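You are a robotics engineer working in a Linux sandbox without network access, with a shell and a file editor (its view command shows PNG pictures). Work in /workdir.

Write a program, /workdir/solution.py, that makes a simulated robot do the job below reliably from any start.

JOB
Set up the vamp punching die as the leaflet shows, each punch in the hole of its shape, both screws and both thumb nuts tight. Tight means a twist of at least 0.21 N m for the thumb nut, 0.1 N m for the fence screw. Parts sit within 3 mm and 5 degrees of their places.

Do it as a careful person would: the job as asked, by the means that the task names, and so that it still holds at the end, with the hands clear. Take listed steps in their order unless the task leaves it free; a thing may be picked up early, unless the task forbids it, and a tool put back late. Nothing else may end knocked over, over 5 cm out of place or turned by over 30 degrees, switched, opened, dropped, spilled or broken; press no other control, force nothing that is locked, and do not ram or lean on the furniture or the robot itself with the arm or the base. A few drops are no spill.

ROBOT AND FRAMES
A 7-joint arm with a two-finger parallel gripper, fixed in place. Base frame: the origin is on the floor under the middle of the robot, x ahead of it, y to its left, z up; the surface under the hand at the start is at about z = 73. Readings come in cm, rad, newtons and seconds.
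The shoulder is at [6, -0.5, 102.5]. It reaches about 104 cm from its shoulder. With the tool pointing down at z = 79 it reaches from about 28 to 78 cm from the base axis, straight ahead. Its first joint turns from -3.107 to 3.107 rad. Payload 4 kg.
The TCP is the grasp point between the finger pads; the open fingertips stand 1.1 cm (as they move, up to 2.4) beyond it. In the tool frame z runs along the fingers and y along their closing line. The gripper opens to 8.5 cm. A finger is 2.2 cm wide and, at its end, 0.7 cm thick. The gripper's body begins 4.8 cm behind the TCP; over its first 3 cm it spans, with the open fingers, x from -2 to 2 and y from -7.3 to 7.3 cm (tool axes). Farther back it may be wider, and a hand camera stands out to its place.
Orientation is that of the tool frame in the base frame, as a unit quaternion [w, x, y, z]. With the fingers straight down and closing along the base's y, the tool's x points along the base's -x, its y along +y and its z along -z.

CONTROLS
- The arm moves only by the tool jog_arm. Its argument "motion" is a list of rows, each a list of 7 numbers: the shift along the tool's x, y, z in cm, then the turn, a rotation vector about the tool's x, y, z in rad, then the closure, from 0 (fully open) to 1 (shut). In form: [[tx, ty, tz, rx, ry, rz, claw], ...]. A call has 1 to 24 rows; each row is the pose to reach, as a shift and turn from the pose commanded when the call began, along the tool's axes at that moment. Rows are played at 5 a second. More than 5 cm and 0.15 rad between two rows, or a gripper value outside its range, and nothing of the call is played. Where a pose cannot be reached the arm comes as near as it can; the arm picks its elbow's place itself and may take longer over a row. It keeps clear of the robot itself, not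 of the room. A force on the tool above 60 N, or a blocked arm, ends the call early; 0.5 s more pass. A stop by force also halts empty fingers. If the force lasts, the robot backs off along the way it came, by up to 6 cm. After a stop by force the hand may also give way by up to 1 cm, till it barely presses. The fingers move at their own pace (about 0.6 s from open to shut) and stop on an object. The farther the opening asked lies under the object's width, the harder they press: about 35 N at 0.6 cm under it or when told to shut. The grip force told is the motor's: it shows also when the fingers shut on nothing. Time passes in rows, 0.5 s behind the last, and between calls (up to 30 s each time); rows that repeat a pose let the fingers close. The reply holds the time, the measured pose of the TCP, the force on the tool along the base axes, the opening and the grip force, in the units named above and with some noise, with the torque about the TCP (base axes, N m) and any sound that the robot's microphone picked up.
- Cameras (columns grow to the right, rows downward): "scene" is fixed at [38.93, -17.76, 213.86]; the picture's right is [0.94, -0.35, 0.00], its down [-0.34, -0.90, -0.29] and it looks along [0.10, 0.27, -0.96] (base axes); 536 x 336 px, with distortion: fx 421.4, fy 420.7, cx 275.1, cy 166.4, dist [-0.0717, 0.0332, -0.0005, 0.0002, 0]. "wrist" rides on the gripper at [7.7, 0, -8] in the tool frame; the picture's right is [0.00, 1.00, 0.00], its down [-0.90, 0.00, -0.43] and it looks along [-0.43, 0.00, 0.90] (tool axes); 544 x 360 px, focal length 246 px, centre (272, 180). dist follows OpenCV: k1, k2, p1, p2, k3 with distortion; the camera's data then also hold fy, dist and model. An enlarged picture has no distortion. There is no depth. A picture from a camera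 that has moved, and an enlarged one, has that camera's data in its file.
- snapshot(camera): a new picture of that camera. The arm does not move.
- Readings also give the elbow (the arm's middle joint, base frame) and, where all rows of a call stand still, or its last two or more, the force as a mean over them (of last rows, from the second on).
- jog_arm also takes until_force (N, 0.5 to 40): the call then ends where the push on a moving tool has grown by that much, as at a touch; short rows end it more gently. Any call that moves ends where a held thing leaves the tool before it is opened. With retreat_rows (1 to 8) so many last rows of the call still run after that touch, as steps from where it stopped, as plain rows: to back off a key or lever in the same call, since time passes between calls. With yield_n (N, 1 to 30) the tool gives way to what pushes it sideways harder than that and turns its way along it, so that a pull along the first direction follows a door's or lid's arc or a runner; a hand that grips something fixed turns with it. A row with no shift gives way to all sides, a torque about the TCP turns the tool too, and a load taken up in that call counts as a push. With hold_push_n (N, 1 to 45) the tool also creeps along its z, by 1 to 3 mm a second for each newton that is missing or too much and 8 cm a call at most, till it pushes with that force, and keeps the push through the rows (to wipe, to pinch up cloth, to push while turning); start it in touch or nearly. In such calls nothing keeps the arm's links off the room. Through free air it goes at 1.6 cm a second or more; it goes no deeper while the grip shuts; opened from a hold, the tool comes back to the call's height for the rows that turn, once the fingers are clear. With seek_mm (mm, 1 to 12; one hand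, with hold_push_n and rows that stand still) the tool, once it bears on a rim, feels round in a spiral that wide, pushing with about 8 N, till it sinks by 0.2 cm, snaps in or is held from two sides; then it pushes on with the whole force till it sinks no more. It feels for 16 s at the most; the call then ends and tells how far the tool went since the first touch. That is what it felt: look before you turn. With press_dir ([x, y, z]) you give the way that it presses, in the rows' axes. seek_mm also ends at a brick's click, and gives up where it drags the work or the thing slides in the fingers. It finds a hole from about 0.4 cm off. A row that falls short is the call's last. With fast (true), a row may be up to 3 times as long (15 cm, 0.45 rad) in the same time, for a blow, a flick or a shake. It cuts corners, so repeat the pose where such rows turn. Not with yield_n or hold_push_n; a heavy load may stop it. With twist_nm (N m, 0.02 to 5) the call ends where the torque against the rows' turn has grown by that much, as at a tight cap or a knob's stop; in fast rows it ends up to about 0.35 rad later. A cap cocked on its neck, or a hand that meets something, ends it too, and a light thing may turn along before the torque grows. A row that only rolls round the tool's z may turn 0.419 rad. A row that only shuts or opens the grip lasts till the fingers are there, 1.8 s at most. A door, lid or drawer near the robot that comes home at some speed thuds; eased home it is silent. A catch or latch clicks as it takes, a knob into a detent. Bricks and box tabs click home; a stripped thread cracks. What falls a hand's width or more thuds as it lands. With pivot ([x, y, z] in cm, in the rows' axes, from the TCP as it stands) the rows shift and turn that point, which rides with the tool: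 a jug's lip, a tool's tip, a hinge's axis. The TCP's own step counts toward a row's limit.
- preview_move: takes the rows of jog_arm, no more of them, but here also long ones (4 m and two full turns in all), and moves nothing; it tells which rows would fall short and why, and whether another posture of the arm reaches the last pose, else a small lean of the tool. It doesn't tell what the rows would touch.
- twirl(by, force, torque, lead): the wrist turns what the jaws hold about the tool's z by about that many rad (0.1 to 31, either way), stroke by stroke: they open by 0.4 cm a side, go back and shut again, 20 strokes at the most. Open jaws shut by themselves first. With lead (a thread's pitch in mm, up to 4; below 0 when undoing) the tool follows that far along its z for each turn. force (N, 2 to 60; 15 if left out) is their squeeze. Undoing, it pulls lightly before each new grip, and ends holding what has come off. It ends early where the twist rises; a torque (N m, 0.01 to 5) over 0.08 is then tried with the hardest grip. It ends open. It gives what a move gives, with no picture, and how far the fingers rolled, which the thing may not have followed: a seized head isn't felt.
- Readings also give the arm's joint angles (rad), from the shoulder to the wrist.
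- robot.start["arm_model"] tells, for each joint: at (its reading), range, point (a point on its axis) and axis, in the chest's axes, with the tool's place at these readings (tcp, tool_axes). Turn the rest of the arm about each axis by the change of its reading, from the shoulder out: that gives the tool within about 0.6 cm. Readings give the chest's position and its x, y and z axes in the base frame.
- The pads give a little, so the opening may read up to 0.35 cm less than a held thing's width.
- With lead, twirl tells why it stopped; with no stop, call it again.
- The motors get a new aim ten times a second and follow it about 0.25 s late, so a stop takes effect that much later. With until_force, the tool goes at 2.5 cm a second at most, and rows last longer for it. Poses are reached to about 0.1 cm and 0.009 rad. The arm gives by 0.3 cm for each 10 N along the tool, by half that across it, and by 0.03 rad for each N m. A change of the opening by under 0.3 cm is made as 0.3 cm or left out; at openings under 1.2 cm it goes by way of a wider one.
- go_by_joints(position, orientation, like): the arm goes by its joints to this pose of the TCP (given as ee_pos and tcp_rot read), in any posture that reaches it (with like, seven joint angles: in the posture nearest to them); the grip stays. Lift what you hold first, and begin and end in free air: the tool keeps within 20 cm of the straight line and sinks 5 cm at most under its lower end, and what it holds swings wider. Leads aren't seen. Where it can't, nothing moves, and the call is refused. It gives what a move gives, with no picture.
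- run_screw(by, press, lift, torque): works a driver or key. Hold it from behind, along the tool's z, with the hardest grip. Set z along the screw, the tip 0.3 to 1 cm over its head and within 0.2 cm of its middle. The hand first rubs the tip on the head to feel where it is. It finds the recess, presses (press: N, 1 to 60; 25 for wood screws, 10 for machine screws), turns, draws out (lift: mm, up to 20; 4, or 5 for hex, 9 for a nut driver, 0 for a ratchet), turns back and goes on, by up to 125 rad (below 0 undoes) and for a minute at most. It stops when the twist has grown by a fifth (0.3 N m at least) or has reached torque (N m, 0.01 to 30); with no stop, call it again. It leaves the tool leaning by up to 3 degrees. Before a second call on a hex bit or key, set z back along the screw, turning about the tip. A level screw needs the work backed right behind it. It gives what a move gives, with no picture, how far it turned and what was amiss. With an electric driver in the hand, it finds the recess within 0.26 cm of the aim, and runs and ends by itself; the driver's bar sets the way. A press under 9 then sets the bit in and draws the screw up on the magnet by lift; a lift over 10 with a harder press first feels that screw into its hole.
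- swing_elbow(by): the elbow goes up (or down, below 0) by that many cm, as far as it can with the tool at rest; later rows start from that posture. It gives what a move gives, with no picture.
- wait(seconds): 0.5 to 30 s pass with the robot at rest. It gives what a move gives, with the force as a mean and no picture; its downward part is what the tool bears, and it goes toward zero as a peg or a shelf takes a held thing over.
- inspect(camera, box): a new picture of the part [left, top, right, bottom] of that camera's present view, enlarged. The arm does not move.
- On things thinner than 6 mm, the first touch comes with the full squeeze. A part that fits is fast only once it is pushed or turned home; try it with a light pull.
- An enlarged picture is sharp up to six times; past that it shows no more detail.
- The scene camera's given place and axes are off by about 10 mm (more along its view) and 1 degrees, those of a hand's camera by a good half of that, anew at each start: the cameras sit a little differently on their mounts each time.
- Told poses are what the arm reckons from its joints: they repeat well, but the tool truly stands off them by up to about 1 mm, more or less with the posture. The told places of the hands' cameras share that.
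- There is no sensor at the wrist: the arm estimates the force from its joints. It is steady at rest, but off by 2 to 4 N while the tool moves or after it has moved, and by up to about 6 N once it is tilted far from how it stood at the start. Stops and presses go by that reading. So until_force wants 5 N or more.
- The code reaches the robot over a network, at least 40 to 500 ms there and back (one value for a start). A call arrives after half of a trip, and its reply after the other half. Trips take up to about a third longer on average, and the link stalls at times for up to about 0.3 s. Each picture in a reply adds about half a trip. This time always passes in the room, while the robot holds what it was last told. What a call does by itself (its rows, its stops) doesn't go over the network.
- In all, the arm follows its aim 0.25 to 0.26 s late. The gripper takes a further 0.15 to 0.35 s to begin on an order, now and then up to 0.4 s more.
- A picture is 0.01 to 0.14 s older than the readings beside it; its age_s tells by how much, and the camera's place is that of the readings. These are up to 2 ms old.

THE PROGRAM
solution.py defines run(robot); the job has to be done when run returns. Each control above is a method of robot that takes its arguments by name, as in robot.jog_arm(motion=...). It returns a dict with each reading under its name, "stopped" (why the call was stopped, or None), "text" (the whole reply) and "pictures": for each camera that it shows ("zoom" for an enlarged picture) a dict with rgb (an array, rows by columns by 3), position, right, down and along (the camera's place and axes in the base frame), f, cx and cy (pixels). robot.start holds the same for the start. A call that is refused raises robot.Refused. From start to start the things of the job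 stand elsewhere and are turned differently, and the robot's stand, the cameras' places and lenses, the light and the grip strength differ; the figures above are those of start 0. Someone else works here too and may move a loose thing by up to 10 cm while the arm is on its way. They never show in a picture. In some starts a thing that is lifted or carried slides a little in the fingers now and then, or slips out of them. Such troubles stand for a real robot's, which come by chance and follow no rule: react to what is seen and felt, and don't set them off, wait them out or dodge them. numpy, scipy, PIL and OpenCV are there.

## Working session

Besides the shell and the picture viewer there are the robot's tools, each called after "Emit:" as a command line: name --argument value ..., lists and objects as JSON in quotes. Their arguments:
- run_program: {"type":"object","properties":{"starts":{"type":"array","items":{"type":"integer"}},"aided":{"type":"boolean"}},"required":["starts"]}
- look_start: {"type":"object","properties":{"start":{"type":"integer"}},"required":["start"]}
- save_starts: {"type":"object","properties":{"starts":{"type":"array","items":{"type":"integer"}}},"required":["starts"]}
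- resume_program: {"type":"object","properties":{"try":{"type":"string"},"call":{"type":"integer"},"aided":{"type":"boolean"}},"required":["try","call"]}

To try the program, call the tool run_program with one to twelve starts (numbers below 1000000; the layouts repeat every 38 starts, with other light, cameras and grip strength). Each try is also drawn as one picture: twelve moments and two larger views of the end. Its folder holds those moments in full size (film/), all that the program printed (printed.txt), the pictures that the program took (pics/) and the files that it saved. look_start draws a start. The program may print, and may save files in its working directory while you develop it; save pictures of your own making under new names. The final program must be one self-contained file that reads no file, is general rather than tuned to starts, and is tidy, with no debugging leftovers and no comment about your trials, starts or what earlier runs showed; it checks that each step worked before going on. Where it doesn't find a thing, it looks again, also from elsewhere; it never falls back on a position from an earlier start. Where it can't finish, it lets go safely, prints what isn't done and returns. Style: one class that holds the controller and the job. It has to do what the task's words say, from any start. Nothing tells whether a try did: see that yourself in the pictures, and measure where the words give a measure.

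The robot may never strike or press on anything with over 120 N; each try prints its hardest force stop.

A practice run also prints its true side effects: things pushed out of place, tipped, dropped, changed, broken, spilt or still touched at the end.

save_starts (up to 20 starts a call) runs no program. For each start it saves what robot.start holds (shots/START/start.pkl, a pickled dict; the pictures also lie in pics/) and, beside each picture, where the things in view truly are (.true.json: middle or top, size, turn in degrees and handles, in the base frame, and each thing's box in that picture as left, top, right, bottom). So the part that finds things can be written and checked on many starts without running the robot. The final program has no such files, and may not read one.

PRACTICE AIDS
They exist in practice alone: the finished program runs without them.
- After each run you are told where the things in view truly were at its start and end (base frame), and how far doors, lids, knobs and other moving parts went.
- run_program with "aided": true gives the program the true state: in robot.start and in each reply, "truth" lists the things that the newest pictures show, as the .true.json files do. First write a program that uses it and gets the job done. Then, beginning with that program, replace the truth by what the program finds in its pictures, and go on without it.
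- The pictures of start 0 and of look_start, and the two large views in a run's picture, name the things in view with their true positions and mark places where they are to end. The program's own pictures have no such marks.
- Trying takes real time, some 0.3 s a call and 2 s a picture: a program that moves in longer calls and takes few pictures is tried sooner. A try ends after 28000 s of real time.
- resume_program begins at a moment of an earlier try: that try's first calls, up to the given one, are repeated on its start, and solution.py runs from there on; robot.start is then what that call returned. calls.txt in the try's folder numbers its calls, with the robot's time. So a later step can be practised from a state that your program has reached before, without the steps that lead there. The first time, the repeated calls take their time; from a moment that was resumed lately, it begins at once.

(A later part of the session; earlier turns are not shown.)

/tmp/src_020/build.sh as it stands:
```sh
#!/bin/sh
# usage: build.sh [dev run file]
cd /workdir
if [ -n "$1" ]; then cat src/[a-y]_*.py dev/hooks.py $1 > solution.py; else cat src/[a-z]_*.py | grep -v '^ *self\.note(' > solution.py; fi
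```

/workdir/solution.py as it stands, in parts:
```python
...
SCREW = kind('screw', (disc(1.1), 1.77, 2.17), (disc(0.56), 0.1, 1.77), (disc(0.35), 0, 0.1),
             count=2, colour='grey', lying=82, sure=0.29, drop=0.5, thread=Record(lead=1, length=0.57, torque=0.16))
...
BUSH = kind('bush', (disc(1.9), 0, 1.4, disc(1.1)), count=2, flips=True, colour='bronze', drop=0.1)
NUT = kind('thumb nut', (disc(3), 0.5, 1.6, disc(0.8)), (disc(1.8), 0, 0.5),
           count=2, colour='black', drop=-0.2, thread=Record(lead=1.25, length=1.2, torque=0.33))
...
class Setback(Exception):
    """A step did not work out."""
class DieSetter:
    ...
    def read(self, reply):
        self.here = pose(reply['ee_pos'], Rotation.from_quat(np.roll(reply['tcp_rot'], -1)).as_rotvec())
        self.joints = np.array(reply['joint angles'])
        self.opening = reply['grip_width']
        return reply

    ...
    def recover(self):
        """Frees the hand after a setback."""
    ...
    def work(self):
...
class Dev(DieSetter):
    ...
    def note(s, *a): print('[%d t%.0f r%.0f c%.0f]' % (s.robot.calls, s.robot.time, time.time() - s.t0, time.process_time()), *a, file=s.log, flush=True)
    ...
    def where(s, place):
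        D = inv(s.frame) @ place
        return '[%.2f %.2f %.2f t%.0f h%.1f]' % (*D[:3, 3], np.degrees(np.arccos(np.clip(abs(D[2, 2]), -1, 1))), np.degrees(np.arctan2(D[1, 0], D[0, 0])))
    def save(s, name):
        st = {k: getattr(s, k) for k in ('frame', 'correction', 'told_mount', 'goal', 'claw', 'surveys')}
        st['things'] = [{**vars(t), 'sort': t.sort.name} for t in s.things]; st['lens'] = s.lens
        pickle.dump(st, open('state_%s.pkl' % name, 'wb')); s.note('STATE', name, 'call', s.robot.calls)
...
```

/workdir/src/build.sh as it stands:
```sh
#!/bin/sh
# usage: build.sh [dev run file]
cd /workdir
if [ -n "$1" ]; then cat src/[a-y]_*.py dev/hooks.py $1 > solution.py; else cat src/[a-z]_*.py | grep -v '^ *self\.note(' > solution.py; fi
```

```bash
cd /workdir; cat > dev/run_main.py <<'EOF'
import traceback
class Run(Dev):
    twirls = (NUT,)
    def install(s, sort, seat):
        try: r = super().install(sort, seat)
        except Setback as e:
            s.note('GIVEUP', sort.name, e); print('GIVEUP', sort.name, e)
            if not (sort.body.top > 3 or sort is SCREW or sort is NUT or sort is BUSH): raise
            r = None
        s.steps = getattr(s, 'steps', 0) + 1
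        s.save(str(s.steps)); return r
    def survey_views(s):
        if s.surveys >= 7: raise Setback('too many surveys')
        return super().survey_views()
    def find_things(s, views):
        super().find_things(views); s.note([t.sort.name[:5] + '?' * (not t.trusted) + s.where(t.place) for t in s.things if t.sort is SCREW or not t.trusted]); s.save('s%d' % s.surveys)
    def tighten(s, thing):
        if any(thing.sort is k for k in s.twirls):
            try: super().tighten(thing)
            except Setback as e: s.note('TIGHTEN', e); s.recover()
def run(robot):
    s = Run(robot)
    try: s.work()
    except Exception: s.note(traceback.format_exc()); print('stopped early')
EOF
src/build.sh dev/run_main.py; python -c "
import ast;ast.parse(open('solution.py').read())"; sed -n 1,200p src/c_search.py
```

```text
# ---------------------------------------------------------------- heights

CELL = 0.1


def relief(middle, bodies, under=None):
    """A map of how high the bodies (body, place) stand over each cell round the middle, added to another map."""
    corner = under.corner if under else middle[:2] - 55
    heights = under.heights.copy() if under else np.full((1100, 1100), middle[2] - 0.9, np.float32)
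    for body, place in bodies:
        for corners, planes in zip(body.corners, body.hulls):
            cells = (carry(place, corners)[:, :2] - corner) / CELL
            window = tuple(slice(*np.clip((low, high + 2), 0, len(heights)).astype(int))
                           for low, high in zip(cells.min(0), cells.max(0)))
            x, y = (axis * CELL + start for axis, start in zip(np.ogrid[window], corner))
            top, bottom = np.inf, -np.inf
            for a, b, c, d in planes @ inv(place):
                level = -(a * x + b * y + d) / (c if abs(c) > 1e-4 else 1e-4)
                top, bottom = (np.minimum(top, level), bottom) if c >= -1e-4 else (top, np.maximum(bottom, level))
            heights[window] = np.maximum(heights[window], np.where(top >= bottom, top, 0))
    return Record(corner=corner, heights=heights)


def widened(ground, margin):
    """The map with everything on it grown sideways by the margin, or shrunk if that is below zero."""
    size = 2 * round(abs(margin) / CELL) + 1
    grow = cv2.dilate if margin > 0 else cv2.erode
    return Record(corner=ground.corner,
                  heights=grow(ground.heights, cv2.getStructuringElement(cv2.MORPH_ELLIPSE, (size, size))))


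def height_at(ground, points):
    cells = ((points[..., :2] - ground.corner) / CELL + 0.5).astype(int).clip(0, len(ground.heights) - 1)
    return ground.heights[cells[..., 0], cells[..., 1]]


def sunk(ground, points):
    """How far the deepest of the points lies under the map's surface."""
    return (height_at(ground, points) - points[..., 2]).max(-1)


# ---------------------------------------------------------------- recognising parts

def attitudes(sort, tilts):
    """Ways that a part may be turned, with its axis at these angles from upright."""
    result = []
    for tilt in tilts:
        steps = 32 if np.sin(tilt) < 0.1 else 4 if np.sin(tilt) > 0.98 else 16
        spins = circle_of(steps)[:steps // sort.turns] if sort.turns else [0]
        result += [pose(turn=Z * heading) @ pose(turn=Y * tilt) @ pose(turn=Z * spin)
                   for heading in circle_of(max(1, round(24 * np.sin(tilt)))) for spin in spins]
    return result


def unrest(sort, place, ground):
    """How far (cm) a thing at this place is from resting on the ground: afloat, sunk in or off its balance."""
    points = carry(place, sort.body.points)
    depth = sunk(ground, points)
    beside = height_at(ground, points + 0.25 * np.array([X, Y, -X, -Y, 0 * Z])[:, None]).max(0)
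    touching = np.float32(points[points[:, 2] + depth < beside + 0.2, :2])
    inside = cv2.pointPolygonTest(cv2.convexHull(touching), carry(place, sort.balance)[:2], True)
    return max(0, abs(depth) - 0.25) + max(0, -inside - 0.2)


def recognise(views, sort, spot, ground):
    """The support and the pose of a small part that rests on the ground near the spot."""
    views = cut_outs(views, spot, 5)
    tilts = [0, 82, 90, 180]
    if np.ptp(height_at(ground, spot + grid_of(0.5, 2.5, 2.5, 0))) > 0.3:
        tilts += [20, 40, 60, 110]
    places = [pose(spot) @ turn @ pose(-sort.spot) for turn in attitudes(sort, deg(tilts))]
    shifts = np.tile(grid_of(0.16, 0.8, 0.8, 0), (len(places), 1, 1))
    for place, shift in zip(places, shifts):
        shift[:, 2] = sunk(ground, carry(place, sort.body.points[::3]) + shift[:, None])
    scores = slide(views, sort.body, places, shifts, 0.11)
    places = [nudged(place, shift[score.argmax()]) for place, shift, score in zip(places, shifts, scores)]
    scores = scores.max(1) - [0.3 * unrest(sort, place, ground) for place in places]
    fits = []
    for i in np.argsort(-scores)[:5]:
        support, place = refine(views, sort.body, places[i], (0.3, 0.3, 0.1, 0.1, 0.1, 0.2), (0.25, 0.18, 0.12, 0.08))
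        fits.append((support * min(1, 0.2 + 0.4 * len(views)) - 0.25 * unrest(sort, place, ground), place))
    return best_of(fits)


def find_small(views, sort, count, area, extent, ground):
    """Likely (support, pose) of small parts of a sort over an area; it goes on till count of them are sure."""
    found = []
    width = np.ptp(sort.outline[:, 0])
    for spot in spots(views, area, extent, np.arange(-0.3, 7, 0.7), sort.colour, width)[:count + 9]:
        sure = [carry(place, sort.spot) for support, place in found if support > sort.sure]
        if len(sure) >= count + (sort is SCREW):
            break
        if all(norm(other[:2] - spot[:2]) > width / 2 for other in sure):
            found = distinct(sort, found + [recognise(views, sort, spot, ground)])
    return found


def distinct(sort, fits):
    """The fits, best first, less those that are at the place of a better one."""
    kept = []
    for support, place in sorted(fits, key=lambda fit: -fit[0]):
        if all(norm(carry(place, sort.body.middle) - carry(other, sort.body.middle)) > 1 for _, other in kept):
            kept.append((support, place))
    return kept


def find_flat(views, edges_at, sort, ground):
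    """The support and the pose of a flat thing, given the edges at each height. It may lie askew on something."""
    fits = []
    for rise in (0, 0.7, 1.4, 2.2, 3.2, 4.5)[:1 if sort is DRIVER else None]:
        places = outline_matches(edges_at(1 + rise), sort)
        if not rise:
            places = [place for place in places if abs(sunk(ground, carry(place, [sort.balance * (1, 1, 0)]))) < 0.7]
        for place in places[:10 if sort.turns == 1 else 6]:
            seeing = [view for view in views if len(contour(view, sort.body, inv(view.eye) @ place)[0]) > 20]
            tilt = 0.1 * bool(rise)
            fits.append(refine(seeing, sort.body, place, (0.5, 0.5, 0.3, tilt, tilt, 0.05),
                               (0.6, 0.6, 0.4, 0.3, 0.2, 0.15) if rise else (0.4, 0.3, 0.15)))
        if fits and best_of(fits)[0] > sort.sure + 0.08:
            break
    return sorted(fits, key=lambda fit: -fit[0])[:1]


def settled(views, sort, place, ground):
    """The pose put quite upright and down on the ground, if it is about so."""
    upward = place[:3, 2] * np.sign(place[2, 2])
    if upward[2] > np.cos(deg(9)) and np.ptp(sort.outline @ place[2, :2]) < 0.3:
        place = nudged(place @ pose(sort.body.middle), turn=turn_onto(upward, Z)) @ pose(-sort.body.middle)
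    depth = sunk(ground, carry(place, sort.body.points))
    return refine(views, sort.body, nudged(place, Z * depth * (abs(depth) < 0.2)), (0.1, 0.1, 0, 0, 0, 0.05), (0.1, 0.08))[1]


def find_in_hand(views, sort, expected, pinch):
    """The support and the pose of a part that may have slid between the pads, or turned round the pinch."""
    angles = deg(np.arange(-8, 9) * (5 if sort.colour else 1.5))
    places = [pose(pinch, Y * angle) @ pose(-pinch) @ expected for angle in angles]
    shifts = grid_of(0.12, 0.84, 0, 0.84)
    likeliest = best_pose(views, sort.body, places, shifts, 0.07, 0.05 * norm(shifts, axis=1) + 0.1 * abs(angles[:, None]))
    kept, slipped = (refine(views, sort.body, place, (0.1, 0.03, 0.05, 0.01, 0.05, 0.01), (0.15, 0.1, 0.08))
                     for place in (expected, likeliest))
    return slipped if slipped[0] > kept[0] + 0.08 else kept
```

```bash
cd /workdir; cat src/a_geom.py src/d_arm.py
```

```text
"""Sets up the vamp punching die as its leaflet shows.

Lengths are in cm, angles in rad, poses are 4x4 matrices. The die's frame has its origin on the
board under the middle of the base, x along the base, y away from the fence and z up.
"""
from functools import lru_cache
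from itertools import product
from types import SimpleNamespace as Record

import cv2
import numpy as np
from numpy.linalg import inv, norm
from scipy import ndimage
from scipy.spatial.transform import Rotation

X, Y, Z = np.eye(3)
deg = np.radians


def changed(record, **fields):
    return Record(**{**vars(record), **fields})


# ---------------------------------------------------------------- poses

def pose(shift=(0, 0, 0), turn=(0, 0, 0)):
    """The pose with this position and rotation vector."""
    result = np.eye(4)
    result[:3, :3] = cv2.Rodrigues(np.array(turn, float))[0]
    result[:3, 3] = shift
    return result


def nudged(place, shift=(0, 0, 0), turn=(0, 0, 0)):
    """The pose turned about its own origin and shifted, both along the outer axes."""
    result = pose(turn=turn) @ place
    result[:3, 3] = place[:3, 3] + shift
    return result


def carry(place, points):
    return np.asarray(points, float) @ place[:3, :3].T + place[:3, 3]


def turn_of(place):
    return Rotation.from_matrix(place[:3, :3]).as_rotvec()


def unit(vector):
    return vector / np.maximum(norm(vector, axis=-1, keepdims=True), 1e-9)


def turn_onto(a, b):
    """The shortest turn that takes direction a to direction b."""
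    axis = np.cross(a, b)
    return unit(axis) * np.arctan2(norm(axis), a @ b)


def wrap(angle):
    return (angle + np.pi) % (2 * np.pi) - np.pi


def circle_of(count):
    return np.arange(count) * 2 * np.pi / count


# ---------------------------------------------------------------- shapes

def disc(diameter, x=0, y=0, corners=24):
    angles = circle_of(corners)
    return np.c_[np.cos(angles), np.sin(angles)] * diameter / 2 + (x, y)


def oblong(length, width, x=0, y=0, rounding=0):
    corners = np.array([(1, 1), (-1, 1), (-1, -1), (1, -1)]) * (length / 2 - rounding, width / 2 - rounding)
    if rounding:
        angles = (np.arange(4)[:, None] + np.linspace(0, 1, 4)).ravel() * np.pi / 2
        corners = np.repeat(corners, 4, axis=0) + rounding * np.c_[np.cos(angles), np.sin(angles)]
    return corners + (x, y)


def diamond(side, x=0, y=0):
    return disc(side * 2 ** 0.5, x, y, corners=4)


def shape(*prisms, spacing=0.2, colour=None, painted=1):
    """A body of convex prisms (outline, bottom, top, holes...): its edge samples and bounding planes.

    A sample holds its point, the edge's direction and the normals of the two faces that meet there.
    So many prisms as are painted, from the first on, have the colour.
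    """
    samples, hulls, corners, ends = [], [], [], []

    def add_edge(start, end, face_a, face_b):
        count = max(1, round(norm(end - start) / spacing))
        for share in (np.arange(count) + 0.5) / count:
            samples.append([start + share * (end - start), unit(end - start), face_a, face_b])

    for outline, bottom, top, *holes in prisms:
        ring = np.c_[outline, np.zeros(len(outline))]
        following = np.roll(ring, -1, axis=0)
        sides = unit(np.cross(following - ring, Z))
        for i, side in enumerate(sides):
            add_edge(ring[i] + bottom * Z, ring[i] + top * Z, sides[i - 1], side)
        for height, face in ((bottom, -Z), (top, Z)):
            for start, end, side in zip(ring, following, sides):
                add_edge(start + height * Z, end + height * Z, side, face)
            for hole in holes:
                for start, end in zip(hole, np.roll(hole, -1, axis=0)):
                    add_edge(np.r_[start, height], np.r_[end, height], face, face)
        hulls.append(np.r_[np.c_[sides, -(sides * ring).sum(1)], [[0, 0, 1, -top], [0, 0, -1, bottom]]])
        corners.append(np.r_[ring + bottom * Z, ring + top * Z])
        ends.append(len(samples))
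    points, along, face_a, face_b = np.array(samples).transpose(1, 0, 2)
    bend = (face_a * face_b).sum(1)
    low, high = points.min(0), points.max(0)
    return Record(points=points, along=along, face_a=face_a, face_b=face_b, sharp=(bend < 0.5) | (bend > 0.9999),
                  colour=colour, painted=np.arange(len(points)) < ends[:painted][-1], hulls=hulls, corners=corners,
                  middle=(low + high) / 2, radius=norm(high - low) / 2, top=high[2])


def hidden(points, eye, body):
    """Which points the body hides from the eye, all in the body's frame."""
    result = np.zeros(len(points), bool)
    for planes in body.hulls:
        start = points @ planes[:, :3].T + planes[:, 3] + 0.02
        slope = (eye - points) @ planes[:, :3].T
        crossing = -start / np.where(abs(slope) < 1e-9, 1e-9, slope)
        enter = np.where(slope < 0, crossing, 0).max(1).clip(0)
        result |= enter < np.where(slope >= 0, crossing, 1).min(1)
    return result


def facing_edges(body, eye):
    """The numbers of the body's edge samples that the eye (in its frame) sees, and which are on its outline."""
    sight = eye - body.points
    a, b = (sight * body.face_a).sum(1) > 0, (sight * body.face_b).sum(1) > 0
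    seen = np.flatnonzero((a ^ b) | (body.sharp & a))
    if len(body.hulls) > 1:
        seen = seen[~hidden(body.points[seen], eye, body)]
    return seen, (a ^ b)[seen]


# ---------------------------------------------------------------- the arm and its hand

SHOULDER, UPPER_ARM, FOREARM, WRIST_TO_TCP = np.array([6, 0, 102.5]), 42.08, 31.44, 30.95
FULL_OPENING = 8.5
PAD_FRAME = np.eye(4)[:, [2, 0, 1, 3]]


def hand(yaw, pitch=0):
    """The hand pointing down with its camera toward yaw, then pitched toward the camera's side."""
    return pose(turn=Z * (yaw + np.pi)) @ pose(turn=Y * (np.pi + pitch))


def tool_at(joints):
    """The tool's pose for joint angles that keep the elbow in the arm's upright plane."""
    q1, q2, _, q4, q5, q6, q7 = joints
    return (pose(SHOULDER, Z * q1) @ pose(turn=Y * q2) @ pose(Z * UPPER_ARM, Y * q4) @ pose(Z * FOREARM, -Z * q5)
            @ pose(turn=Y * q6) @ pose(Z * WRIST_TO_TCP, Z * (np.pi - q7)))


def postures(tool):
    """The inverses of tool_at, with the wrist bent either way; beyond the arm's reach, the stretched arm's."""
    x, y, z = tool[:3, 3] - WRIST_TO_TCP * tool[:3, 2] - SHOULDER
    bend = (x * x + y * y + z * z - UPPER_ARM ** 2 - FOREARM ** 2) / (2 * UPPER_ARM * FOREARM)
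    q1, q4 = np.arctan2(y, x), np.arccos(min(0.98, max(-0.8, bend)))
    q2 = np.arctan2(np.hypot(x, y), z) - np.arctan2(FOREARM * np.sin(q4), UPPER_ARM + FOREARM * np.cos(q4))
    wrist = (pose(turn=Z * q1) @ pose(turn=Y * (q2 + q4))).T @ tool
    return [np.array([q1, q2, 0, q4, -np.arctan2(way * wrist[1, 2], way * wrist[0, 2]), way * np.arccos(min(1, wrist[2, 2])),
                      np.arctan2(way * wrist[2, 1], way * wrist[2, 0])]) for way in (1, -1)]


def awkwardness(joints):
    _, q2, _, q4, q5, q6, q7 = joints
    roll = max(abs(q7), abs(q7 + q5) * (abs(q6) < 0.4))
    spare = np.array([q2 + 0.35, q4 - 0.25, 2.48 - q4, 2.0 - abs(q5), abs(q6) - 0.2, 1.95 - abs(q6), 2.75 - roll])
    return 100 * (spare.min() < 0) + (0.3 - spare).clip(0).sum() + 0.03 * abs(q7) + 0.3 * (q6 < 0)


def joints_for(tool):
    return min(postures(tool), key=awkwardness)


def strain(tool):
    """How awkward the pose is for the arm: 0 when easy, infinite when out of range."""
    least = min(map(awkwardness, postures(tool)))
    return least if least < 100 else np.inf


def raised(tool, rise):
    """The pose that much higher, or as near to that as the arm gets."""
    if rise <= 0:
        return tool
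    joints = joints_for(nudged(tool, Z * rise))
    joints[5] = np.clip(joints[5], -1.97, 1.97)
    return tool_at(joints)


def bearing(point):
    return np.arctan2(point[1] - SHOULDER[1], point[0] - SHOULDER[0])


def tip_reach(opening):
    """How far the fingertips stand beyond the TCP."""
    return np.sqrt(5.9 ** 2 - (opening / 2 - 0.49) ** 2) - 3.4


def pads(opening):
    """The two finger pads with their rubber faces, in PAD_FRAME."""
    middle = tip_reach(opening) - 1.875
    rounded, square = oblong(3.75, 2.2, middle, rounding=0.48), oblong(3.75, 2.2, middle)
    outline = np.r_[rounded[:4], square[1:3], rounded[12:]]
    return shape(*[(outline, *sorted(side * (opening / 2 + np.array(layer))))
                   for side in (-1, 1) for layer in ((0, 0.15), (0.15, 0.66))], spacing=0.13)


def fingers(opening):
    """What the hand hides from its own camera, in the tool's frame."""
    tip = tip_reach(opening)
    return shape(*[(finger, tip - 6, tip + 0.03) for finger in
                   (oblong(2.26, 1.5, 0, side * (opening / 2 + 0.72)) for side in (-1, 1))],
                 *[(oblong(3, 5, 0, side * (opening / 2 + 2.8)), -9, tip - 3.3) for side in (-1, 1)], spacing=9)


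def between(start, end, share):
    return nudged(start, share * (end[:3, 3] - start[:3, 3]), share * turn_of(end @ inv(start)))


def line(start, end, step=4.5):
    """Poses along the straight way, at most step apart."""
    count = int(max(norm(end[:3, 3] - start[:3, 3]) / step, norm(turn_of(end @ inv(start))) / 0.13)) + 1
    return [between(start, end, (i + 1) / count) for i in range(count)]


def swing(start, end, joints, step=4.5):
    """Poses along the way on which all joints turn evenly, from about the given angles on."""
    first = joints + min((wrap(posture - joints) for posture in postures(start)), key=norm)
    last = joints_for(end)
    count = 4
    while True:
        poses = [tool_at(first + (last - first) * i / count) for i in range(count + 1)]
        longest = max(max(norm(b[:3, 3] - a[:3, 3]) / step, norm(turn_of(b @ inv(a))) / 0.14) for a, b in zip(poses, poses[1:]))
        if longest <= 1:
            return line(start, poses[1], step + 0.1) + poses[2:-1] + line(poses[-2], end, step + 0.1)
        count = int(count * longest) + 1
```

Emit:
run_program --starts '[0,2,3,4,9,10,11,13,14,16,19,7]'

```text
start 0: the program ran to its end; ended at 1201 s after 475 calls; force stops 0; side effects: none; picture: runs/021_start0/film.png
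truly, at the start (base frame, cm): nylon pad middle [42.2, 53.8, 74.4], turned 147.0 degrees; brass fence middle [56.4, 12.9, 74.4], turned 123.0 degrees; guide plate middle [38.2, 46.0, 74.4], turned -45.0 degrees; strike plate middle [31.8, 39.6, 75.1], turned -45.0 degrees; round punch middle [83.1, 16.5, 75.7], turned -89.0 degrees; round punch middle [79.1, 24.0, 75.7], turned -36.0 degrees; diamond punch middle [87.0, 1.0, 75.7], turned 150.0 degrees; diamond punch middle [51.2, 7.1, 75.7], turned -129.0 degrees; slot punch middle [41.5, 22.4, 74.5], turned -148.0 degrees; slot punch middle [87.6, 6.3, 74.5], turned -98.0 degrees; large punch middle [63.2, -0.6, 75.7], turned 4.0 degrees; rubber spring middle [70.3, 29.4, 75.1], turned 19.0 degrees; bronze bush middle [47.4, 2.4, 73.9], turned 140.0 degrees; rubber spring middle [68.3, 11.7, 75.1], turned 59.0 degrees; bronze bush middle [68.7, 0.7, 74.6], turned -70.0 degrees; thumb nut middle [67.8, 34.5, 74.7], turned 22.0 degrees
truly, at the end (base frame, cm): nylon pad middle [57.3, 29.8, 76.0], turned 135.0 degrees; brass fence middle [53.7, 26.1, 76.0], turned 136.0 degrees; guide plate middle [38.2, 46.0, 74.4], turned -45.0 degrees; strike plate middle [31.8, 39.6, 75.1], turned -45.0 degrees; diamond punch middle [87.0, 1.0, 75.7], turned 150.0 degrees; diamond punch middle [51.2, 7.1, 75.7], turned -129.0 degrees; slot punch middle [87.6, 6.3, 74.5], turned -98.0 degrees; large punch middle [63.2, -0.6, 75.7], turned 4.0 degrees; rubber spring middle [51.3, 35.6, 76.7], turned -52.0 degrees; bronze bush middle [47.4, 2.4, 73.9], turned 140.0 degrees; rubber spring middle [58.4, 11.2, 75.1], turned 35.0 degrees; bronze bush middle [68.7, 0.7, 74.6], turned -70.0 degrees; thumb nut middle [67.8, 34.5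, 74.7], turned 22.0 degrees; fence screw middle [56.9, 22.9, 76.4], turned 100.0 degrees; thumb nut middle [65.1, 4.8, 74.7], turned 30.0 degrees; die job board middle [53.4, 25.8, 74.0], turned -45.0 degrees
GIVEUP spring the spring does not go into its seat
stopped early

start 2: the program ran to its end; ended at 1865 s after 846 calls; force stops 0; side effects: none; picture: runs/021_start2/film.png
truly, at the start (base frame, cm): nylon pad middle [39.6, 50.2, 74.4], turned -45.0 degrees; brass fence middle [45.2, 9.7, 74.4], turned -146.0 degrees; guide plate middle [31.1, 46.0, 74.4], turned -45.0 degrees; strike plate middle [24.7, 39.6, 75.1], turned -45.0 degrees; round punch middle [37.0, 8.0, 74.4], turned -109.0 degrees; round punch middle [63.2, 25.6, 75.7], turned -72.0 degrees; diamond punch middle [66.1, 0.9, 75.7], turned 129.0 degrees; diamond punch middle [77.6, 17.6, 75.7], turned -98.0 degrees; slot punch middle [66.6, 29.8, 75.7], turned -103.0 degrees; slot punch middle [78.3, 5.9, 74.5], turned -43.0 degrees; large punch middle [56.4, -1.4, 75.7], turned -52.0 degrees; rubber spring middle [55.3, 16.3, 75.1], turned 92.0 degrees; bronze bush middle [65.7, 5.9, 74.6], turned 128.0 degrees; rubber spring middle [59.8, 29.9, 75.1], turned -99.0 degrees; bronze bush middle [71.7, -6.8, 74.6], turned -139.0 degrees; thumb nut middle [71.0, 24.3, 74.7], turned 151.0 degrees
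truly, at the end (base frame, cm): brass fence middle [46.4, 25.9, 76.0], turned 135.0 degrees; guide plate middle [50.1, 29.7, 78.4], turned -45.0 degrees; strike plate middle [50.1, 29.6, 81.5], turned 135.0 degrees; rubber spring middle [44.2, 35.6, 76.7], turned 84.0 degrees; thumb nut middle [50.3, 37.1, 74.7], turned 156.0 degrees; fence screw middle [49.7, 22.8, 76.4], turned 4.0 degrees; thumb nut middle [51.7, 0.8, 74.7], turned 20.0 degrees; fence screw middle [43.3, 29.1, 76.4], turned 177.0 degrees; die base middle [49.1, 28.6, 78.2], turned -44.0 degrees; die job board middle [46.3, 25.8, 74.0], turned -45.0 degrees; cross screwdriver middle [19.5, 32.9, 75.4], turned -45.0 degrees; die leaflet middle [71.6, 48.7, 86.3], turned -50.0 degrees
GIVEUP round punch too many surveys
GIVEUP thumb nut too many surveys
GIVEUP thumb nut too many surveys

start 3: the program ran to its end; ended at 2795 s after 1151 calls; force stops 0; side effects: none; picture: runs/021_start3/film.png
truly, at the start (base frame, cm): nylon pad middle [39.6, 64.3, 74.4], turned -45.0 degrees; brass fence middle [42.1, 35.7, 74.4], turned -45.0 degrees; guide plate middle [31.1, 60.1, 74.4], turned -45.0 degrees; strike plate middle [24.8, 53.7, 75.1], turned -45.0 degrees; round punch middle [57.5, 20.4, 75.7], turned -135.0 degrees; round punch middle [48.9, 53.0, 75.7], turned 144.0 degrees; diamond punch middle [79.0, 18.6, 75.7], turned 119.0 degrees; diamond punch middle [56.4, 6.2, 75.7], turned -128.0 degrees; slot punch middle [60.6, 42.6, 74.5], turned 25.0 degrees; slot punch middle [67.3, 19.1, 74.5], turned 11.0 degrees; large punch middle [33.2, 24.1, 74.8], turned -175.0 degrees; rubber spring middle [70.2, 36.8, 75.1], turned 78.0 degrees; bronze bush middle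 [52.5, 10.1, 74.6], turned -117.0 degrees; rubber spring middle [57.4, 25.7, 75.1], turned -148.0 degrees; bronze bush middle [72.6, 6.4, 74.6], turned -124.0 degrees; thumb nut middle [64.5, 44.4, 74.7], turned -145.0 degrees
truly, at the end (base frame, cm): nylon pad middle [50.3, 43.8, 76.0], turned 135.0 degrees; brass fence middle [46.5, 40.2, 76.0], turned -45.0 degrees; guide plate middle [50.2, 43.9, 78.4], turned -45.0 degrees; strike plate middle [50.3, 43.9, 81.5], turned 135.0 degrees; rubber spring middle [56.2, 37.9, 76.7], turned -23.0 degrees; bronze bush middle [56.2, 37.9, 79.6], turned -68.0 degrees; thumb nut middle [67.5, 33.4, 75.9], turned -164.0 degrees; fence screw middle [49.7, 37.0, 76.4], turned 110.0 degrees; thumb nut middle [62.8, 43.5, 74.7], turned 32.0 degrees; fence screw middle [43.4, 43.4, 76.4], turned 19.0 degrees; die job board middle [46.3, 40.0, 74.0], turned -45.0 degrees; die base middle [49.2, 42.8, 78.2], turned -45.0 degrees; die leaflet middle [73.9, 58.2, 86.3], turned -43.0 degrees; cross screwdriver middle [21.4, 48.7, 75.4], turned -17.0 degrees
GIVEUP thumb nut the fingers meet something over the thumb nut
GIVEUP thumb nut too many surveys

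start 4: the program ran to its end; ended at 1600 s after 761 calls; force stops 0; side effects: none; picture: runs/021_start4/film.png
truly, at the start (base frame, cm): nylon pad middle [46.7, 43.1, 74.4], turned -45.0 degrees; brass fence middle [48.1, 14.6, 74.4], turned -78.0 degrees; guide plate middle [38.2, 38.9, 74.4], turned -45.0 degrees; strike plate middle [31.8, 32.5, 75.1], turned -45.0 degrees; round punch middle [49.5, 3.1, 75.7], turned -141.0 degrees; round punch middle [78.4, 17.3, 75.7], turned -22.0 degrees; diamond punch middle [69.6, -15.8, 75.7], turned -2.0 degrees; diamond punch middle [55.2, -8.9, 75.7], turned 45.0 degrees; slot punch middle [60.0, 29.3, 74.5], turned 32.0 degrees; slot punch middle [86.4, -1.2, 74.5], turned -162.0 degrees; large punch middle [39.3, 7.1, 75.7], turned 135.0 degrees; rubber spring middle [56.3, 3.7, 75.1], turned 41.0 degrees; bronze bush middle [52.8, -0.4, 74.6], turned 148.0 degrees; rubber spring middle [53.1, 7.0, 75.1], turned 29.0 degrees; bronze bush middle [75.7, -13.9, 74.6], turned -4.0 degrees; thumb nut middle [71.5, 18.0, 74.7], turned 135.0 degrees
truly, at the end (base frame, cm): brass fence middle [53.5, 19.0, 76.0], turned 135.0 degrees; guide plate middle [57.3, 22.6, 78.4], turned -45.0 degrees; strike plate middle [31.8, 32.5, 75.1], turned -45.0 degrees; round punch middle [78.5, 17.4, 75.7], turned -24.0 degrees; slot punch middle [54.2, 23.9, 78.4], turned 135.0 degrees; slot punch middle [58.6, 19.5, 78.4], turned 136.0 degrees; large punch middle [56.3, 21.7, 78.4], turned -131.0 degrees; bronze bush middle [52.8, -0.4, 74.6], turned 148.0 degrees; bronze bush middle [75.7, -13.9, 74.6], turned -4.0 degrees; thumb nut middle [71.5, 18.0, 74.7], turned 135.0 degrees; thumb nut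 middle [51.3, -7.9, 74.2], turned -56.0 degrees; die leaflet middle [83.6, 38.1, 86.3], turned -42.0 degrees; die base middle [56.2, 21.6, 78.2], turned -45.0 degrees; die job board middle [53.4, 18.7, 74.0], turned -45.0 degrees
GIVEUP screw the screw is not where it was
GIVEUP round punch too many surveys
GIVEUP bush too many surveys
GIVEUP bush too many surveys
GIVEUP strike plate too many surveys
stopped early

start 9: the program ran to its end; ended at 2181 s after 968 calls; force stops 0; side effects: vd bush0 on the floor; picture: runs/021_start9/film.png
truly, at the start (base frame, cm): nylon pad middle [36.1, 53.7, 74.4], turned -45.0 degrees; brass fence middle [50.3, 41.6, 74.4], turned 126.0 degrees; guide plate middle [27.6, 49.5, 74.4], turned -45.0 degrees; strike plate middle [21.2, 43.1, 75.1], turned -45.0 degrees; round punch middle [61.6, 15.8, 75.7], turned -103.0 degrees; round punch middle [42.0, 46.2, 75.7], turned 37.0 degrees; diamond punch middle [78.7, 7.5, 75.7], turned 44.0 degrees; diamond punch middle [79.8, 20.8, 74.8], turned 1.0 degrees; slot punch middle [56.9, 33.4, 74.5], turned 45.0 degrees; slot punch middle [68.5, 6.8, 74.5], turned 10.0 degrees; large punch middle [40.6, 7.3, 75.7], turned 147.0 degrees; rubber spring middle [54.4, 21.0, 75.1], turned -132.0 degrees; bronze bush middle [32.2, 10.5, 73.9], turned 140.0 degrees; rubber spring middle [61.7, 31.5, 75.1], turned -159.0 degrees; bronze bush middle [69.2, -3.1, 74.6], turned -61.0 degrees; thumb nut middle [46.9, 9.4, 74.7], turned -12.0 degrees
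truly, at the end (base frame, cm): brass fence middle [43.0, 29.5, 76.0], turned -44.0 degrees; guide plate middle [46.6, 33.2, 78.4], turned -44.0 degrees; strike plate middle [46.6, 33.2, 81.5], turned 136.0 degrees; thumb nut middle [46.9, 9.4, 74.7], turned -12.0 degrees; fence screw middle [46.2, 26.3, 76.4], turned 32.0 degrees; thumb nut middle [46.9, 40.4, 74.7], turned 40.0 degrees; fence screw middle [39.7, 32.6, 76.4], turned -117.0 degrees; die base middle [45.5, 32.1, 78.2], turned -44.0 degrees; die job board middle [42.8, 29.3, 74.0], turned -45.0 degrees; cross screwdriver middle [15.9, 36.4, 75.4], turned -45.0 degrees; die leaflet middle [69.9, 50.7, 86.3], turned -52.0 degrees
GIVEUP bush too many surveys
GIVEUP thumb nut too many surveys
GIVEUP thumb nut too many surveys

start 10: the program ran to its end; ended at 1350 s after 529 calls; force stops 0; side effects: none; picture: runs/021_start10/film.png
truly, at the start (base frame, cm): nylon pad middle [39.6, 64.3, 74.4], turned -45.0 degrees; brass fence middle [51.1, 59.2, 74.4], turned -46.0 degrees; guide plate middle [31.1, 60.1, 74.4], turned -45.0 degrees; strike plate middle [24.8, 53.7, 75.1], turned -45.0 degrees; round punch middle [60.1, 14.7, 75.7], turned -99.0 degrees; round punch middle [46.3, 28.8, 75.7], turned 149.0 degrees; diamond punch middle [68.3, 17.9, 75.7], turned 125.0 degrees; diamond punch middle [83.3, 25.7, 75.7], turned 160.0 degrees; slot punch middle [49.2, 55.1, 74.5], turned 3.0 degrees; slot punch middle [75.9, 16.2, 74.5], turned 79.0 degrees; large punch middle [79.1, 30.2, 75.7], turned 128.0 degrees; rubber spring middle [51.4, 29.5, 75.1], turned -117.0 degrees; bronze bush middle [59.4, 20.5, 74.6], turned -175.0 degrees; rubber spring middle [32.3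, 35.9, 75.1], turned -20.0 degrees; bronze bush middle [66.5, 12.1, 74.6], turned -134.0 degrees; thumb nut middle [63.2, 43.0, 74.7], turned 146.0 degrees
truly, at the end (base frame, cm): nylon pad middle [37.1, 70.0, 74.4], turned -45.0 degrees; brass fence middle [46.0, 40.2, 76.0], turned 132.0 degrees; guide plate middle [31.1, 60.1, 74.4], turned -45.0 degrees; strike plate middle [24.8, 53.7, 75.1], turned -45.0 degrees; round punch middle [60.1, 14.7, 75.7], turned -99.0 degrees; diamond punch middle [68.3, 17.9, 75.7], turned 125.0 degrees; diamond punch middle [83.3, 25.7, 75.7], turned 160.0 degrees; slot punch middle [49.1, 55.0, 74.5], turned 5.0 degrees; slot punch middle [75.9, 16.2, 74.5], turned 79.0 degrees; large punch middle [79.1, 30.2, 75.7], turned 128.0 degrees; bronze bush middle [59.4, 20.5, 74.6], turned -175.0 degrees; rubber spring middle [32.3, 35.9, 75.1], turned -20.0 degrees; bronze bush middle [66.5, 12.1, 74.6], turned -134.0 degrees; thumb nut middle [34.9, 24.6, 74.7], turned 98.0 degrees; fence screw middle [44.1, 44.1, 76.4], turned 172.0 degrees; die base middle [49.2, 42.8, 78.2], turned -45.0 degrees
GIVEUP screw too many surveys
GIVEUP pad too many surveys
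stopped early

start 11: the program ran to its end; ended at 2308 s after 1035 calls; force stops 0; side effects: none; picture: runs/021_start11/film.png
truly, at the start (base frame, cm): nylon pad middle [43.1, 60.8, 74.4], turned -45.0 degrees; brass fence middle [45.6, 32.2, 74.4], turned -45.0 degrees; guide plate middle [34.6, 56.6, 74.4], turned -45.0 degrees; strike plate middle [28.3, 50.2, 75.1], turned -45.0 degrees; round punch middle [65.3, 17.3, 75.7], turned 72.0 degrees; round punch middle [64.9, 40.9, 75.7], turned -116.0 degrees; diamond punch middle [81.2, 6.5, 75.7], turned 7.0 degrees; diamond punch middle [58.8, 13.7, 75.7], turned 118.0 degrees; slot punch middle [57.9, 54.1, 75.3], turned 124.0 degrees; slot punch middle [72.1, 4.2, 74.5], turned 73.0 degrees; large punch middle [61.9, 15.3, 75.7], turned 39.0 degrees; rubber spring middle [63.1, 23.3, 75.1], turned -112.0 degrees; bronze bush middle [50.8, 9.9, 74.6], turned -125.0 degrees; rubber spring middle [37.9, 34.5, 75.1], turned 128.0 degrees; bronze bush middle [74.4, 14.4, 74.6], turned -126.0 degrees; thumb nut middle [53.6, 21.5, 74.7], turned 110.0 degrees
truly, at the end (base frame, cm): nylon pad middle [53.7, 40.3, 76.0], turned -44.0 degrees; brass fence middle [50.1, 36.5, 76.0], turned -44.0 degrees; guide plate middle [53.6, 40.3, 78.4], turned -44.0 degrees; strike plate middle [53.6, 40.2, 81.5], turned 136.0 degrees; round punch middle [57.8, 38.0, 78.4], turned 47.0 degrees; rubber spring middle [59.6, 34.4, 76.7], turned -172.0 degrees; bronze bush middle [59.6, 34.4, 79.6], turned -136.0 degrees; thumb nut middle [49.8, 59.1, 74.7], turned -100.0 degrees; thumb nut middle [53.8, 50.0, 74.7], turned 30.0 degrees; die base middle [52.6, 39.2, 78.2], turned -44.0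 degrees; die job board middle [49.9, 36.4, 74.0], turned -45.0 degrees; die leaflet middle [74.6, 60.5, 86.3], turned -38.0 degrees; cross screwdriver middle [23.0, 43.5, 75.4], turned -45.0 degrees; teal t-shirt middle [48.7, 87.5, 76.2], its own corners (two of the hem, then the upper outer ends) [[43.4, 81.6, 73.1], [47.9, 87.3, 73.1], [59.1, 84.0, 73.1], [39.4, 89.1, 73.1]], the middle of its top edge [56.2, 91.8, 73.5], 20% lying open
GIVEUP screw the screw is not where it was
GIVEUP thumb nut the thumb nut is not where it was
GIVEUP thumb nut the thumb nut does not stay in its seat

start 13: the program ran to its end; ended at 2826 s after 1282 calls; force stops 0; side effects: none; picture: runs/021_start13/film.png
truly, at the start (base frame, cm): nylon pad middle [58.5, 12.5, 74.4], turned -90.0 degrees; brass fence middle [56.7, -23.1, 74.4], turned 177.0 degrees; guide plate middle [49.5, 15.5, 74.4], turned -90.0 degrees; strike plate middle [38.7, 15.1, 75.1], turned 96.0 degrees; round punch middle [63.2, -27.3, 75.7], turned 28.0 degrees; diamond punch middle [31.9, -32.6, 75.7], turned -83.0 degrees; slot punch middle [35.6, -20.5, 74.5], turned 15.0 degrees; slot punch middle [56.2, -47.8, 74.5], turned 166.0 degrees; large punch middle [26.6, -22.0, 75.7], turned 2.0 degrees; rubber spring middle [57.9, -5.7, 75.1], turned 96.0 degrees; bronze bush middle [61.8, -44.5, 74.6], turned 134.0 degrees; rubber spring middle [37.8, -7.0, 75.1], turned -113.0 degrees; bronze bush middle [31.8, -40.6, 74.6], turned -150.0 degrees; thumb nut middle [39.1, -30.3, 74.7], turned -96.0 degrees; fence screw middle [34.3, -23.5, 74.3], turned 112.0 degrees; thumb nut middle [31.7, -3.2, 74.7], turned 84.0 degrees
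truly, at the end (base frame, cm): nylon pad middle [51.4, -9.4, 76.0], turned -90.0 degrees; brass fence middle [45.7, -9.7, 76.0], turned 94.0 degrees; guide plate middle [51.4, -9.5, 78.4], turned -90.0 degrees; strike plate middle [51.3, -9.4, 81.5], turned -90.0 degrees; thumb nut middle [52.0, -18.1, 82.9], turned -149.0 degrees; thumb nut middle [40.2, -44.5, 75.4], turned -78.0 degrees; die job board middle [46.0, -9.5, 74.0], turned -90.0 degrees; die base middle [49.9, -9.5, 78.2], turned -90.0 degrees
GIVEUP screw the fingers meet something over the screw
GIVEUP screw the screw has moved
GIVEUP thumb nut stopped in row 8: the held thing left the tool; the commanded pose is now the measured one
GIVEUP thumb nut the thumb nut is not where it was

start 14: the program ran to its end; ended at 2518 s after 1052 calls; force stops 0; side effects: none; picture: runs/021_start14/film.png
truly, at the start (base frame, cm): nylon pad middle [44.7, 51.2, 74.4], turned 141.0 degrees; brass fence middle [50.8, 16.9, 74.4], turned -26.0 degrees; guide plate middle [38.2, 46.0, 74.4], turned -45.0 degrees; strike plate middle [31.8, 39.6, 75.1], turned -45.0 degrees; round punch middle [63.5, -5.2, 75.7], turned 42.0 degrees; round punch middle [58.1, 40.7, 75.7], turned -122.0 degrees; diamond punch middle [86.3, 6.2, 75.7], turned -149.0 degrees; diamond punch middle [89.2, 13.4, 75.7], turned 98.0 degrees; slot punch middle [42.9, 21.2, 74.5], turned -96.0 degrees; slot punch middle [75.0, 1.6, 74.5], turned -64.0 degrees; large punch middle [48.7, 5.7, 75.7], turned 74.0 degrees; rubber spring middle [55.1, 45.2, 75.1], turned -148.0 degrees; bronze bush middle [72.4, 8.8, 74.6], turned -62.0 degrees; rubber spring middle [71.2, 29.2, 75.1], turned -166.0 degrees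; bronze bush middle [69.4, -0.2, 74.6], turned -64.0 degrees; thumb nut middle [59.8, 4.3, 74.7], turned -27.0 degrees
truly, at the end (base frame, cm): nylon pad middle [57.2, 29.6, 76.0], turned -45.0 degrees; brass fence middle [53.6, 25.9, 76.0], turned -45.0 degrees; guide plate middle [57.2, 29.6, 78.4], turned -45.0 degrees; strike plate middle [57.2, 29.6, 81.5], turned 135.0 degrees; rubber spring middle [63.1, 23.7, 76.7], turned 124.0 degrees; thumb nut middle [67.7, 28.7, 74.7], turned 52.0 degrees; fence screw middle [50.3, 29.1, 76.4], turned -79.0 degrees; thumb nut middle [62.6, 25.1, 82.6], turned -160.0 degrees; fence screw middle [56.7, 22.8, 76.4], turned 76.0 degrees; die base middle [56.1, 28.6, 78.2], turned -45.0 degrees; die job board middle [53.4, 25.8, 74.0], turned -45.0 degrees; die leaflet middle [82.7, 43.2, 86.3], turned -51.0 degrees; cross screwdriver middle [26.5, 32.9, 75.4], turned -45.0 degrees
GIVEUP thumb nut the thumb nut is not where it was
GIVEUP thumb nut too many surveys

start 16: the program ran to its end; ended at 2085 s after 1030 calls; force stops 0; side effects: none; picture: runs/021_start16/film.png
truly, at the start (base frame, cm): nylon pad middle [58.5, 2.5, 74.4], turned -90.0 degrees; brass fence middle [37.4, -14.5, 74.4], turned 156.0 degrees; guide plate middle [49.5, 5.5, 74.4], turned -90.0 degrees; strike plate middle [40.5, 5.5, 75.1], turned -90.0 degrees; round punch middle [66.3, -52.4, 74.8], turned 122.0 degrees; round punch middle [62.6, -29.6, 75.7], turned 157.0 degrees; diamond punch middle [32.0, -54.6, 75.7], turned -12.0 degrees; diamond punch middle [61.0, -44.1, 75.7], turned 111.0 degrees; slot punch middle [59.3, -28.9, 74.5], turned -10.0 degrees; slot punch middle [39.4, -58.7,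 74.5], turned -139.0 degrees; large punch middle [30.9, -51.2, 75.7], turned 56.0 degrees; rubber spring middle [57.5, -34.1, 75.1], turned 159.0 degrees; bronze bush middle [42.6, -44.6, 74.6], turned -146.0 degrees; rubber spring middle [34.8, -32.2, 75.1], turned -86.0 degrees; bronze bush middle [60.5, -56.4, 74.6], turned -92.0 degrees; thumb nut middle [39.4, -32.8, 74.7], turned -25.0 degrees
truly, at the end (base frame, cm): nylon pad middle [51.5, -19.4, 76.0], turned -90.0 degrees; brass fence middle [46.3, -19.5, 76.0], turned 91.0 degrees; guide plate middle [51.4, -19.4, 78.4], turned -89.0 degrees; strike plate middle [51.4, -19.5, 81.5], turned 91.0 degrees; rubber spring middle [51.5, -27.9, 76.7], turned 158.0 degrees; rubber spring middle [51.3, -11.1, 76.7], turned -130.0 degrees; thumb nut middle [49.5, -7.8, 74.7], turned 133.0 degrees; fence screw middle [46.2, -15.0, 76.4], turned -63.0 degrees; thumb nut middle [59.2, -30.7, 74.7], turned 58.0 degrees; fence screw middle [46.3, -24.0, 76.4], turned 5.0 degrees; die base middle [49.9, -19.5, 78.2], turned -89.0 degrees; die job board middle [46.0, -19.5, 74.0], turned -90.0 degrees; die leaflet middle [78.1, -24.7, 86.3], turned -87.0 degrees; cross screwdriver middle [32.0, 4.5, 75.4], turned -90.0 degrees
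GIVEUP thumb nut stopped in row 10: the held thing left the tool; the commanded pose is now the measured one
GIVEUP thumb nut too many surveys

start 19: the program ran to its end; ended at 2076 s after 970 calls; force stops 0; side effects: none; picture: runs/021_start19/film.png
truly, at the start (base frame, cm): nylon pad middle [58.5, 7.5, 74.4], turned -90.0 degrees; brass fence middle [40.3, -26.4, 74.4], turned -67.0 degrees; guide plate middle [49.5, 10.5, 74.4], turned -90.0 degrees; strike plate middle [40.5, 10.5, 75.1], turned -90.0 degrees; round punch middle [31.1, -38.8, 75.7], turned -23.0 degrees; round punch middle [59.3, -25.0, 75.7], turned -80.0 degrees; diamond punch middle [46.3, -57.7, 75.7], turned 129.0 degrees; diamond punch middle [61.7, -39.5, 75.7], turned 162.0 degrees; slot punch middle [63.0, -27.2, 74.5], turned -11.0 degrees; slot punch middle [47.5, -49.8, 74.5], turned -103.0 degrees; large punch middle [43.7, -37.1, 75.7], turned 102.0 degrees; rubber spring middle [59.6, -10.5, 75.1], turned 179.0 degrees; bronze bush middle [25.5, -21.2, 74.1], turned 111.0 degrees; rubber spring middle [36.9, -13.0, 75.1], turned 41.0 degrees; bronze bush middle [56.1, -49.6, 74.6], turned 67.0 degrees; thumb nut middle [58.8, -18.7, 74.7], turned -159.0 degrees
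truly, at the end (base frame, cm): brass fence middle [46.1, -14.5, 76.0], turned -89.0 degrees; guide plate middle [51.3, -14.4, 78.4], turned -89.0 degrees; strike plate middle [51.2, -14.4, 81.5], turned 91.0 degrees; rubber spring middle [51.5, -22.7, 76.7], turned -179.0 degrees; thumb nut middle [52.9, -6.0, 81.9], turned -177.0 degrees; fence screw middle [46.2, -19.0, 76.4], turned -37.0 degrees; thumb nut middle [55.9, -26.0, 74.7], turned -70.0 degrees; fence screw middle [45.9, -10.0, 76.4], turned -94.0 degrees; die base middle [49.8, -14.4, 78.2], turned -88.0 degrees; die job board middle [46.0, -14.5, 74.0], turned -90.0 degrees; die leaflet middle [77.4, -13.6, 86.3], turned -89.0 degrees; cross screwdriver middle [32.0, 9.5, 75.4], turned -90.0 degrees
GIVEUP thumb nut the thumb nut is not where it was
GIVEUP thumb nut too many surveys

start 7: the program ran to its end; ended at 2715 s after 1141 calls; force stops 0; side effects: none; picture: runs/021_start7/film.png
truly, at the start (base frame, cm): nylon pad middle [43.1, 46.7, 74.4], turned -45.0 degrees; brass fence middle [46.2, 14.5, 74.4], turned 87.0 degrees; guide plate middle [34.7, 42.4, 74.4], turned -45.0 degrees; strike plate middle [28.3, 36.1, 75.1], turned -45.0 degrees; round punch middle [57.9, -0.4, 75.7], turned -174.0 degrees; round punch middle [53.9, 42.1, 75.7], turned 58.0 degrees; diamond punch middle [67.0, -12.5, 75.7], turned -45.0 degrees; diamond punch middle [62.1, 1.1, 75.7], turned -104.0 degrees; slot punch middle [56.4, 33.9, 74.5], turned 8.0 degrees; slot punch middle [70.8, -11.8, 74.5], turned -120.0 degrees; large punch middle [77.1, 17.2, 75.7], turned -78.0 degrees; rubber spring middle [73.8, 19.6, 75.1], turned 164.0 degrees; bronze bush middle [41.9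, 7.3, 74.6], turned 51.0 degrees; rubber spring middle [61.7, 28.2, 75.1], turned -90.0 degrees; bronze bush middle [72.8, 2.7, 74.6], turned -169.0 degrees; thumb nut middle [65.5, 8.6, 74.7], turned -108.0 degrees
truly, at the end (base frame, cm): brass fence middle [50.1, 22.5, 76.0], turned -44.0 degrees; guide plate middle [53.6, 26.2, 78.4], turned -44.0 degrees; strike plate middle [53.6, 26.2, 81.5], turned 136.0 degrees; thumb nut middle [52.9, 34.2, 74.7], turned -104.0 degrees; fence screw middle [53.3, 19.3, 76.4], turned 33.0 degrees; thumb nut middle [50.3, 2.1, 74.7], turned 147.0 degrees; fence screw middle [46.8, 25.6, 76.4], turned -16.0 degrees; die base middle [52.6, 25.1, 78.2], turned -44.0 degrees; die job board middle [49.9, 22.3, 74.0], turned -45.0 degrees; cross screwdriver middle [23.0, 29.4, 75.4], turned -45.0 degrees; die leaflet middle [78.7, 40.4, 86.3], turned -46.0 degrees
GIVEUP thumb nut the thumb nut is not where it was
GIVEUP thumb nut too many surveys
```

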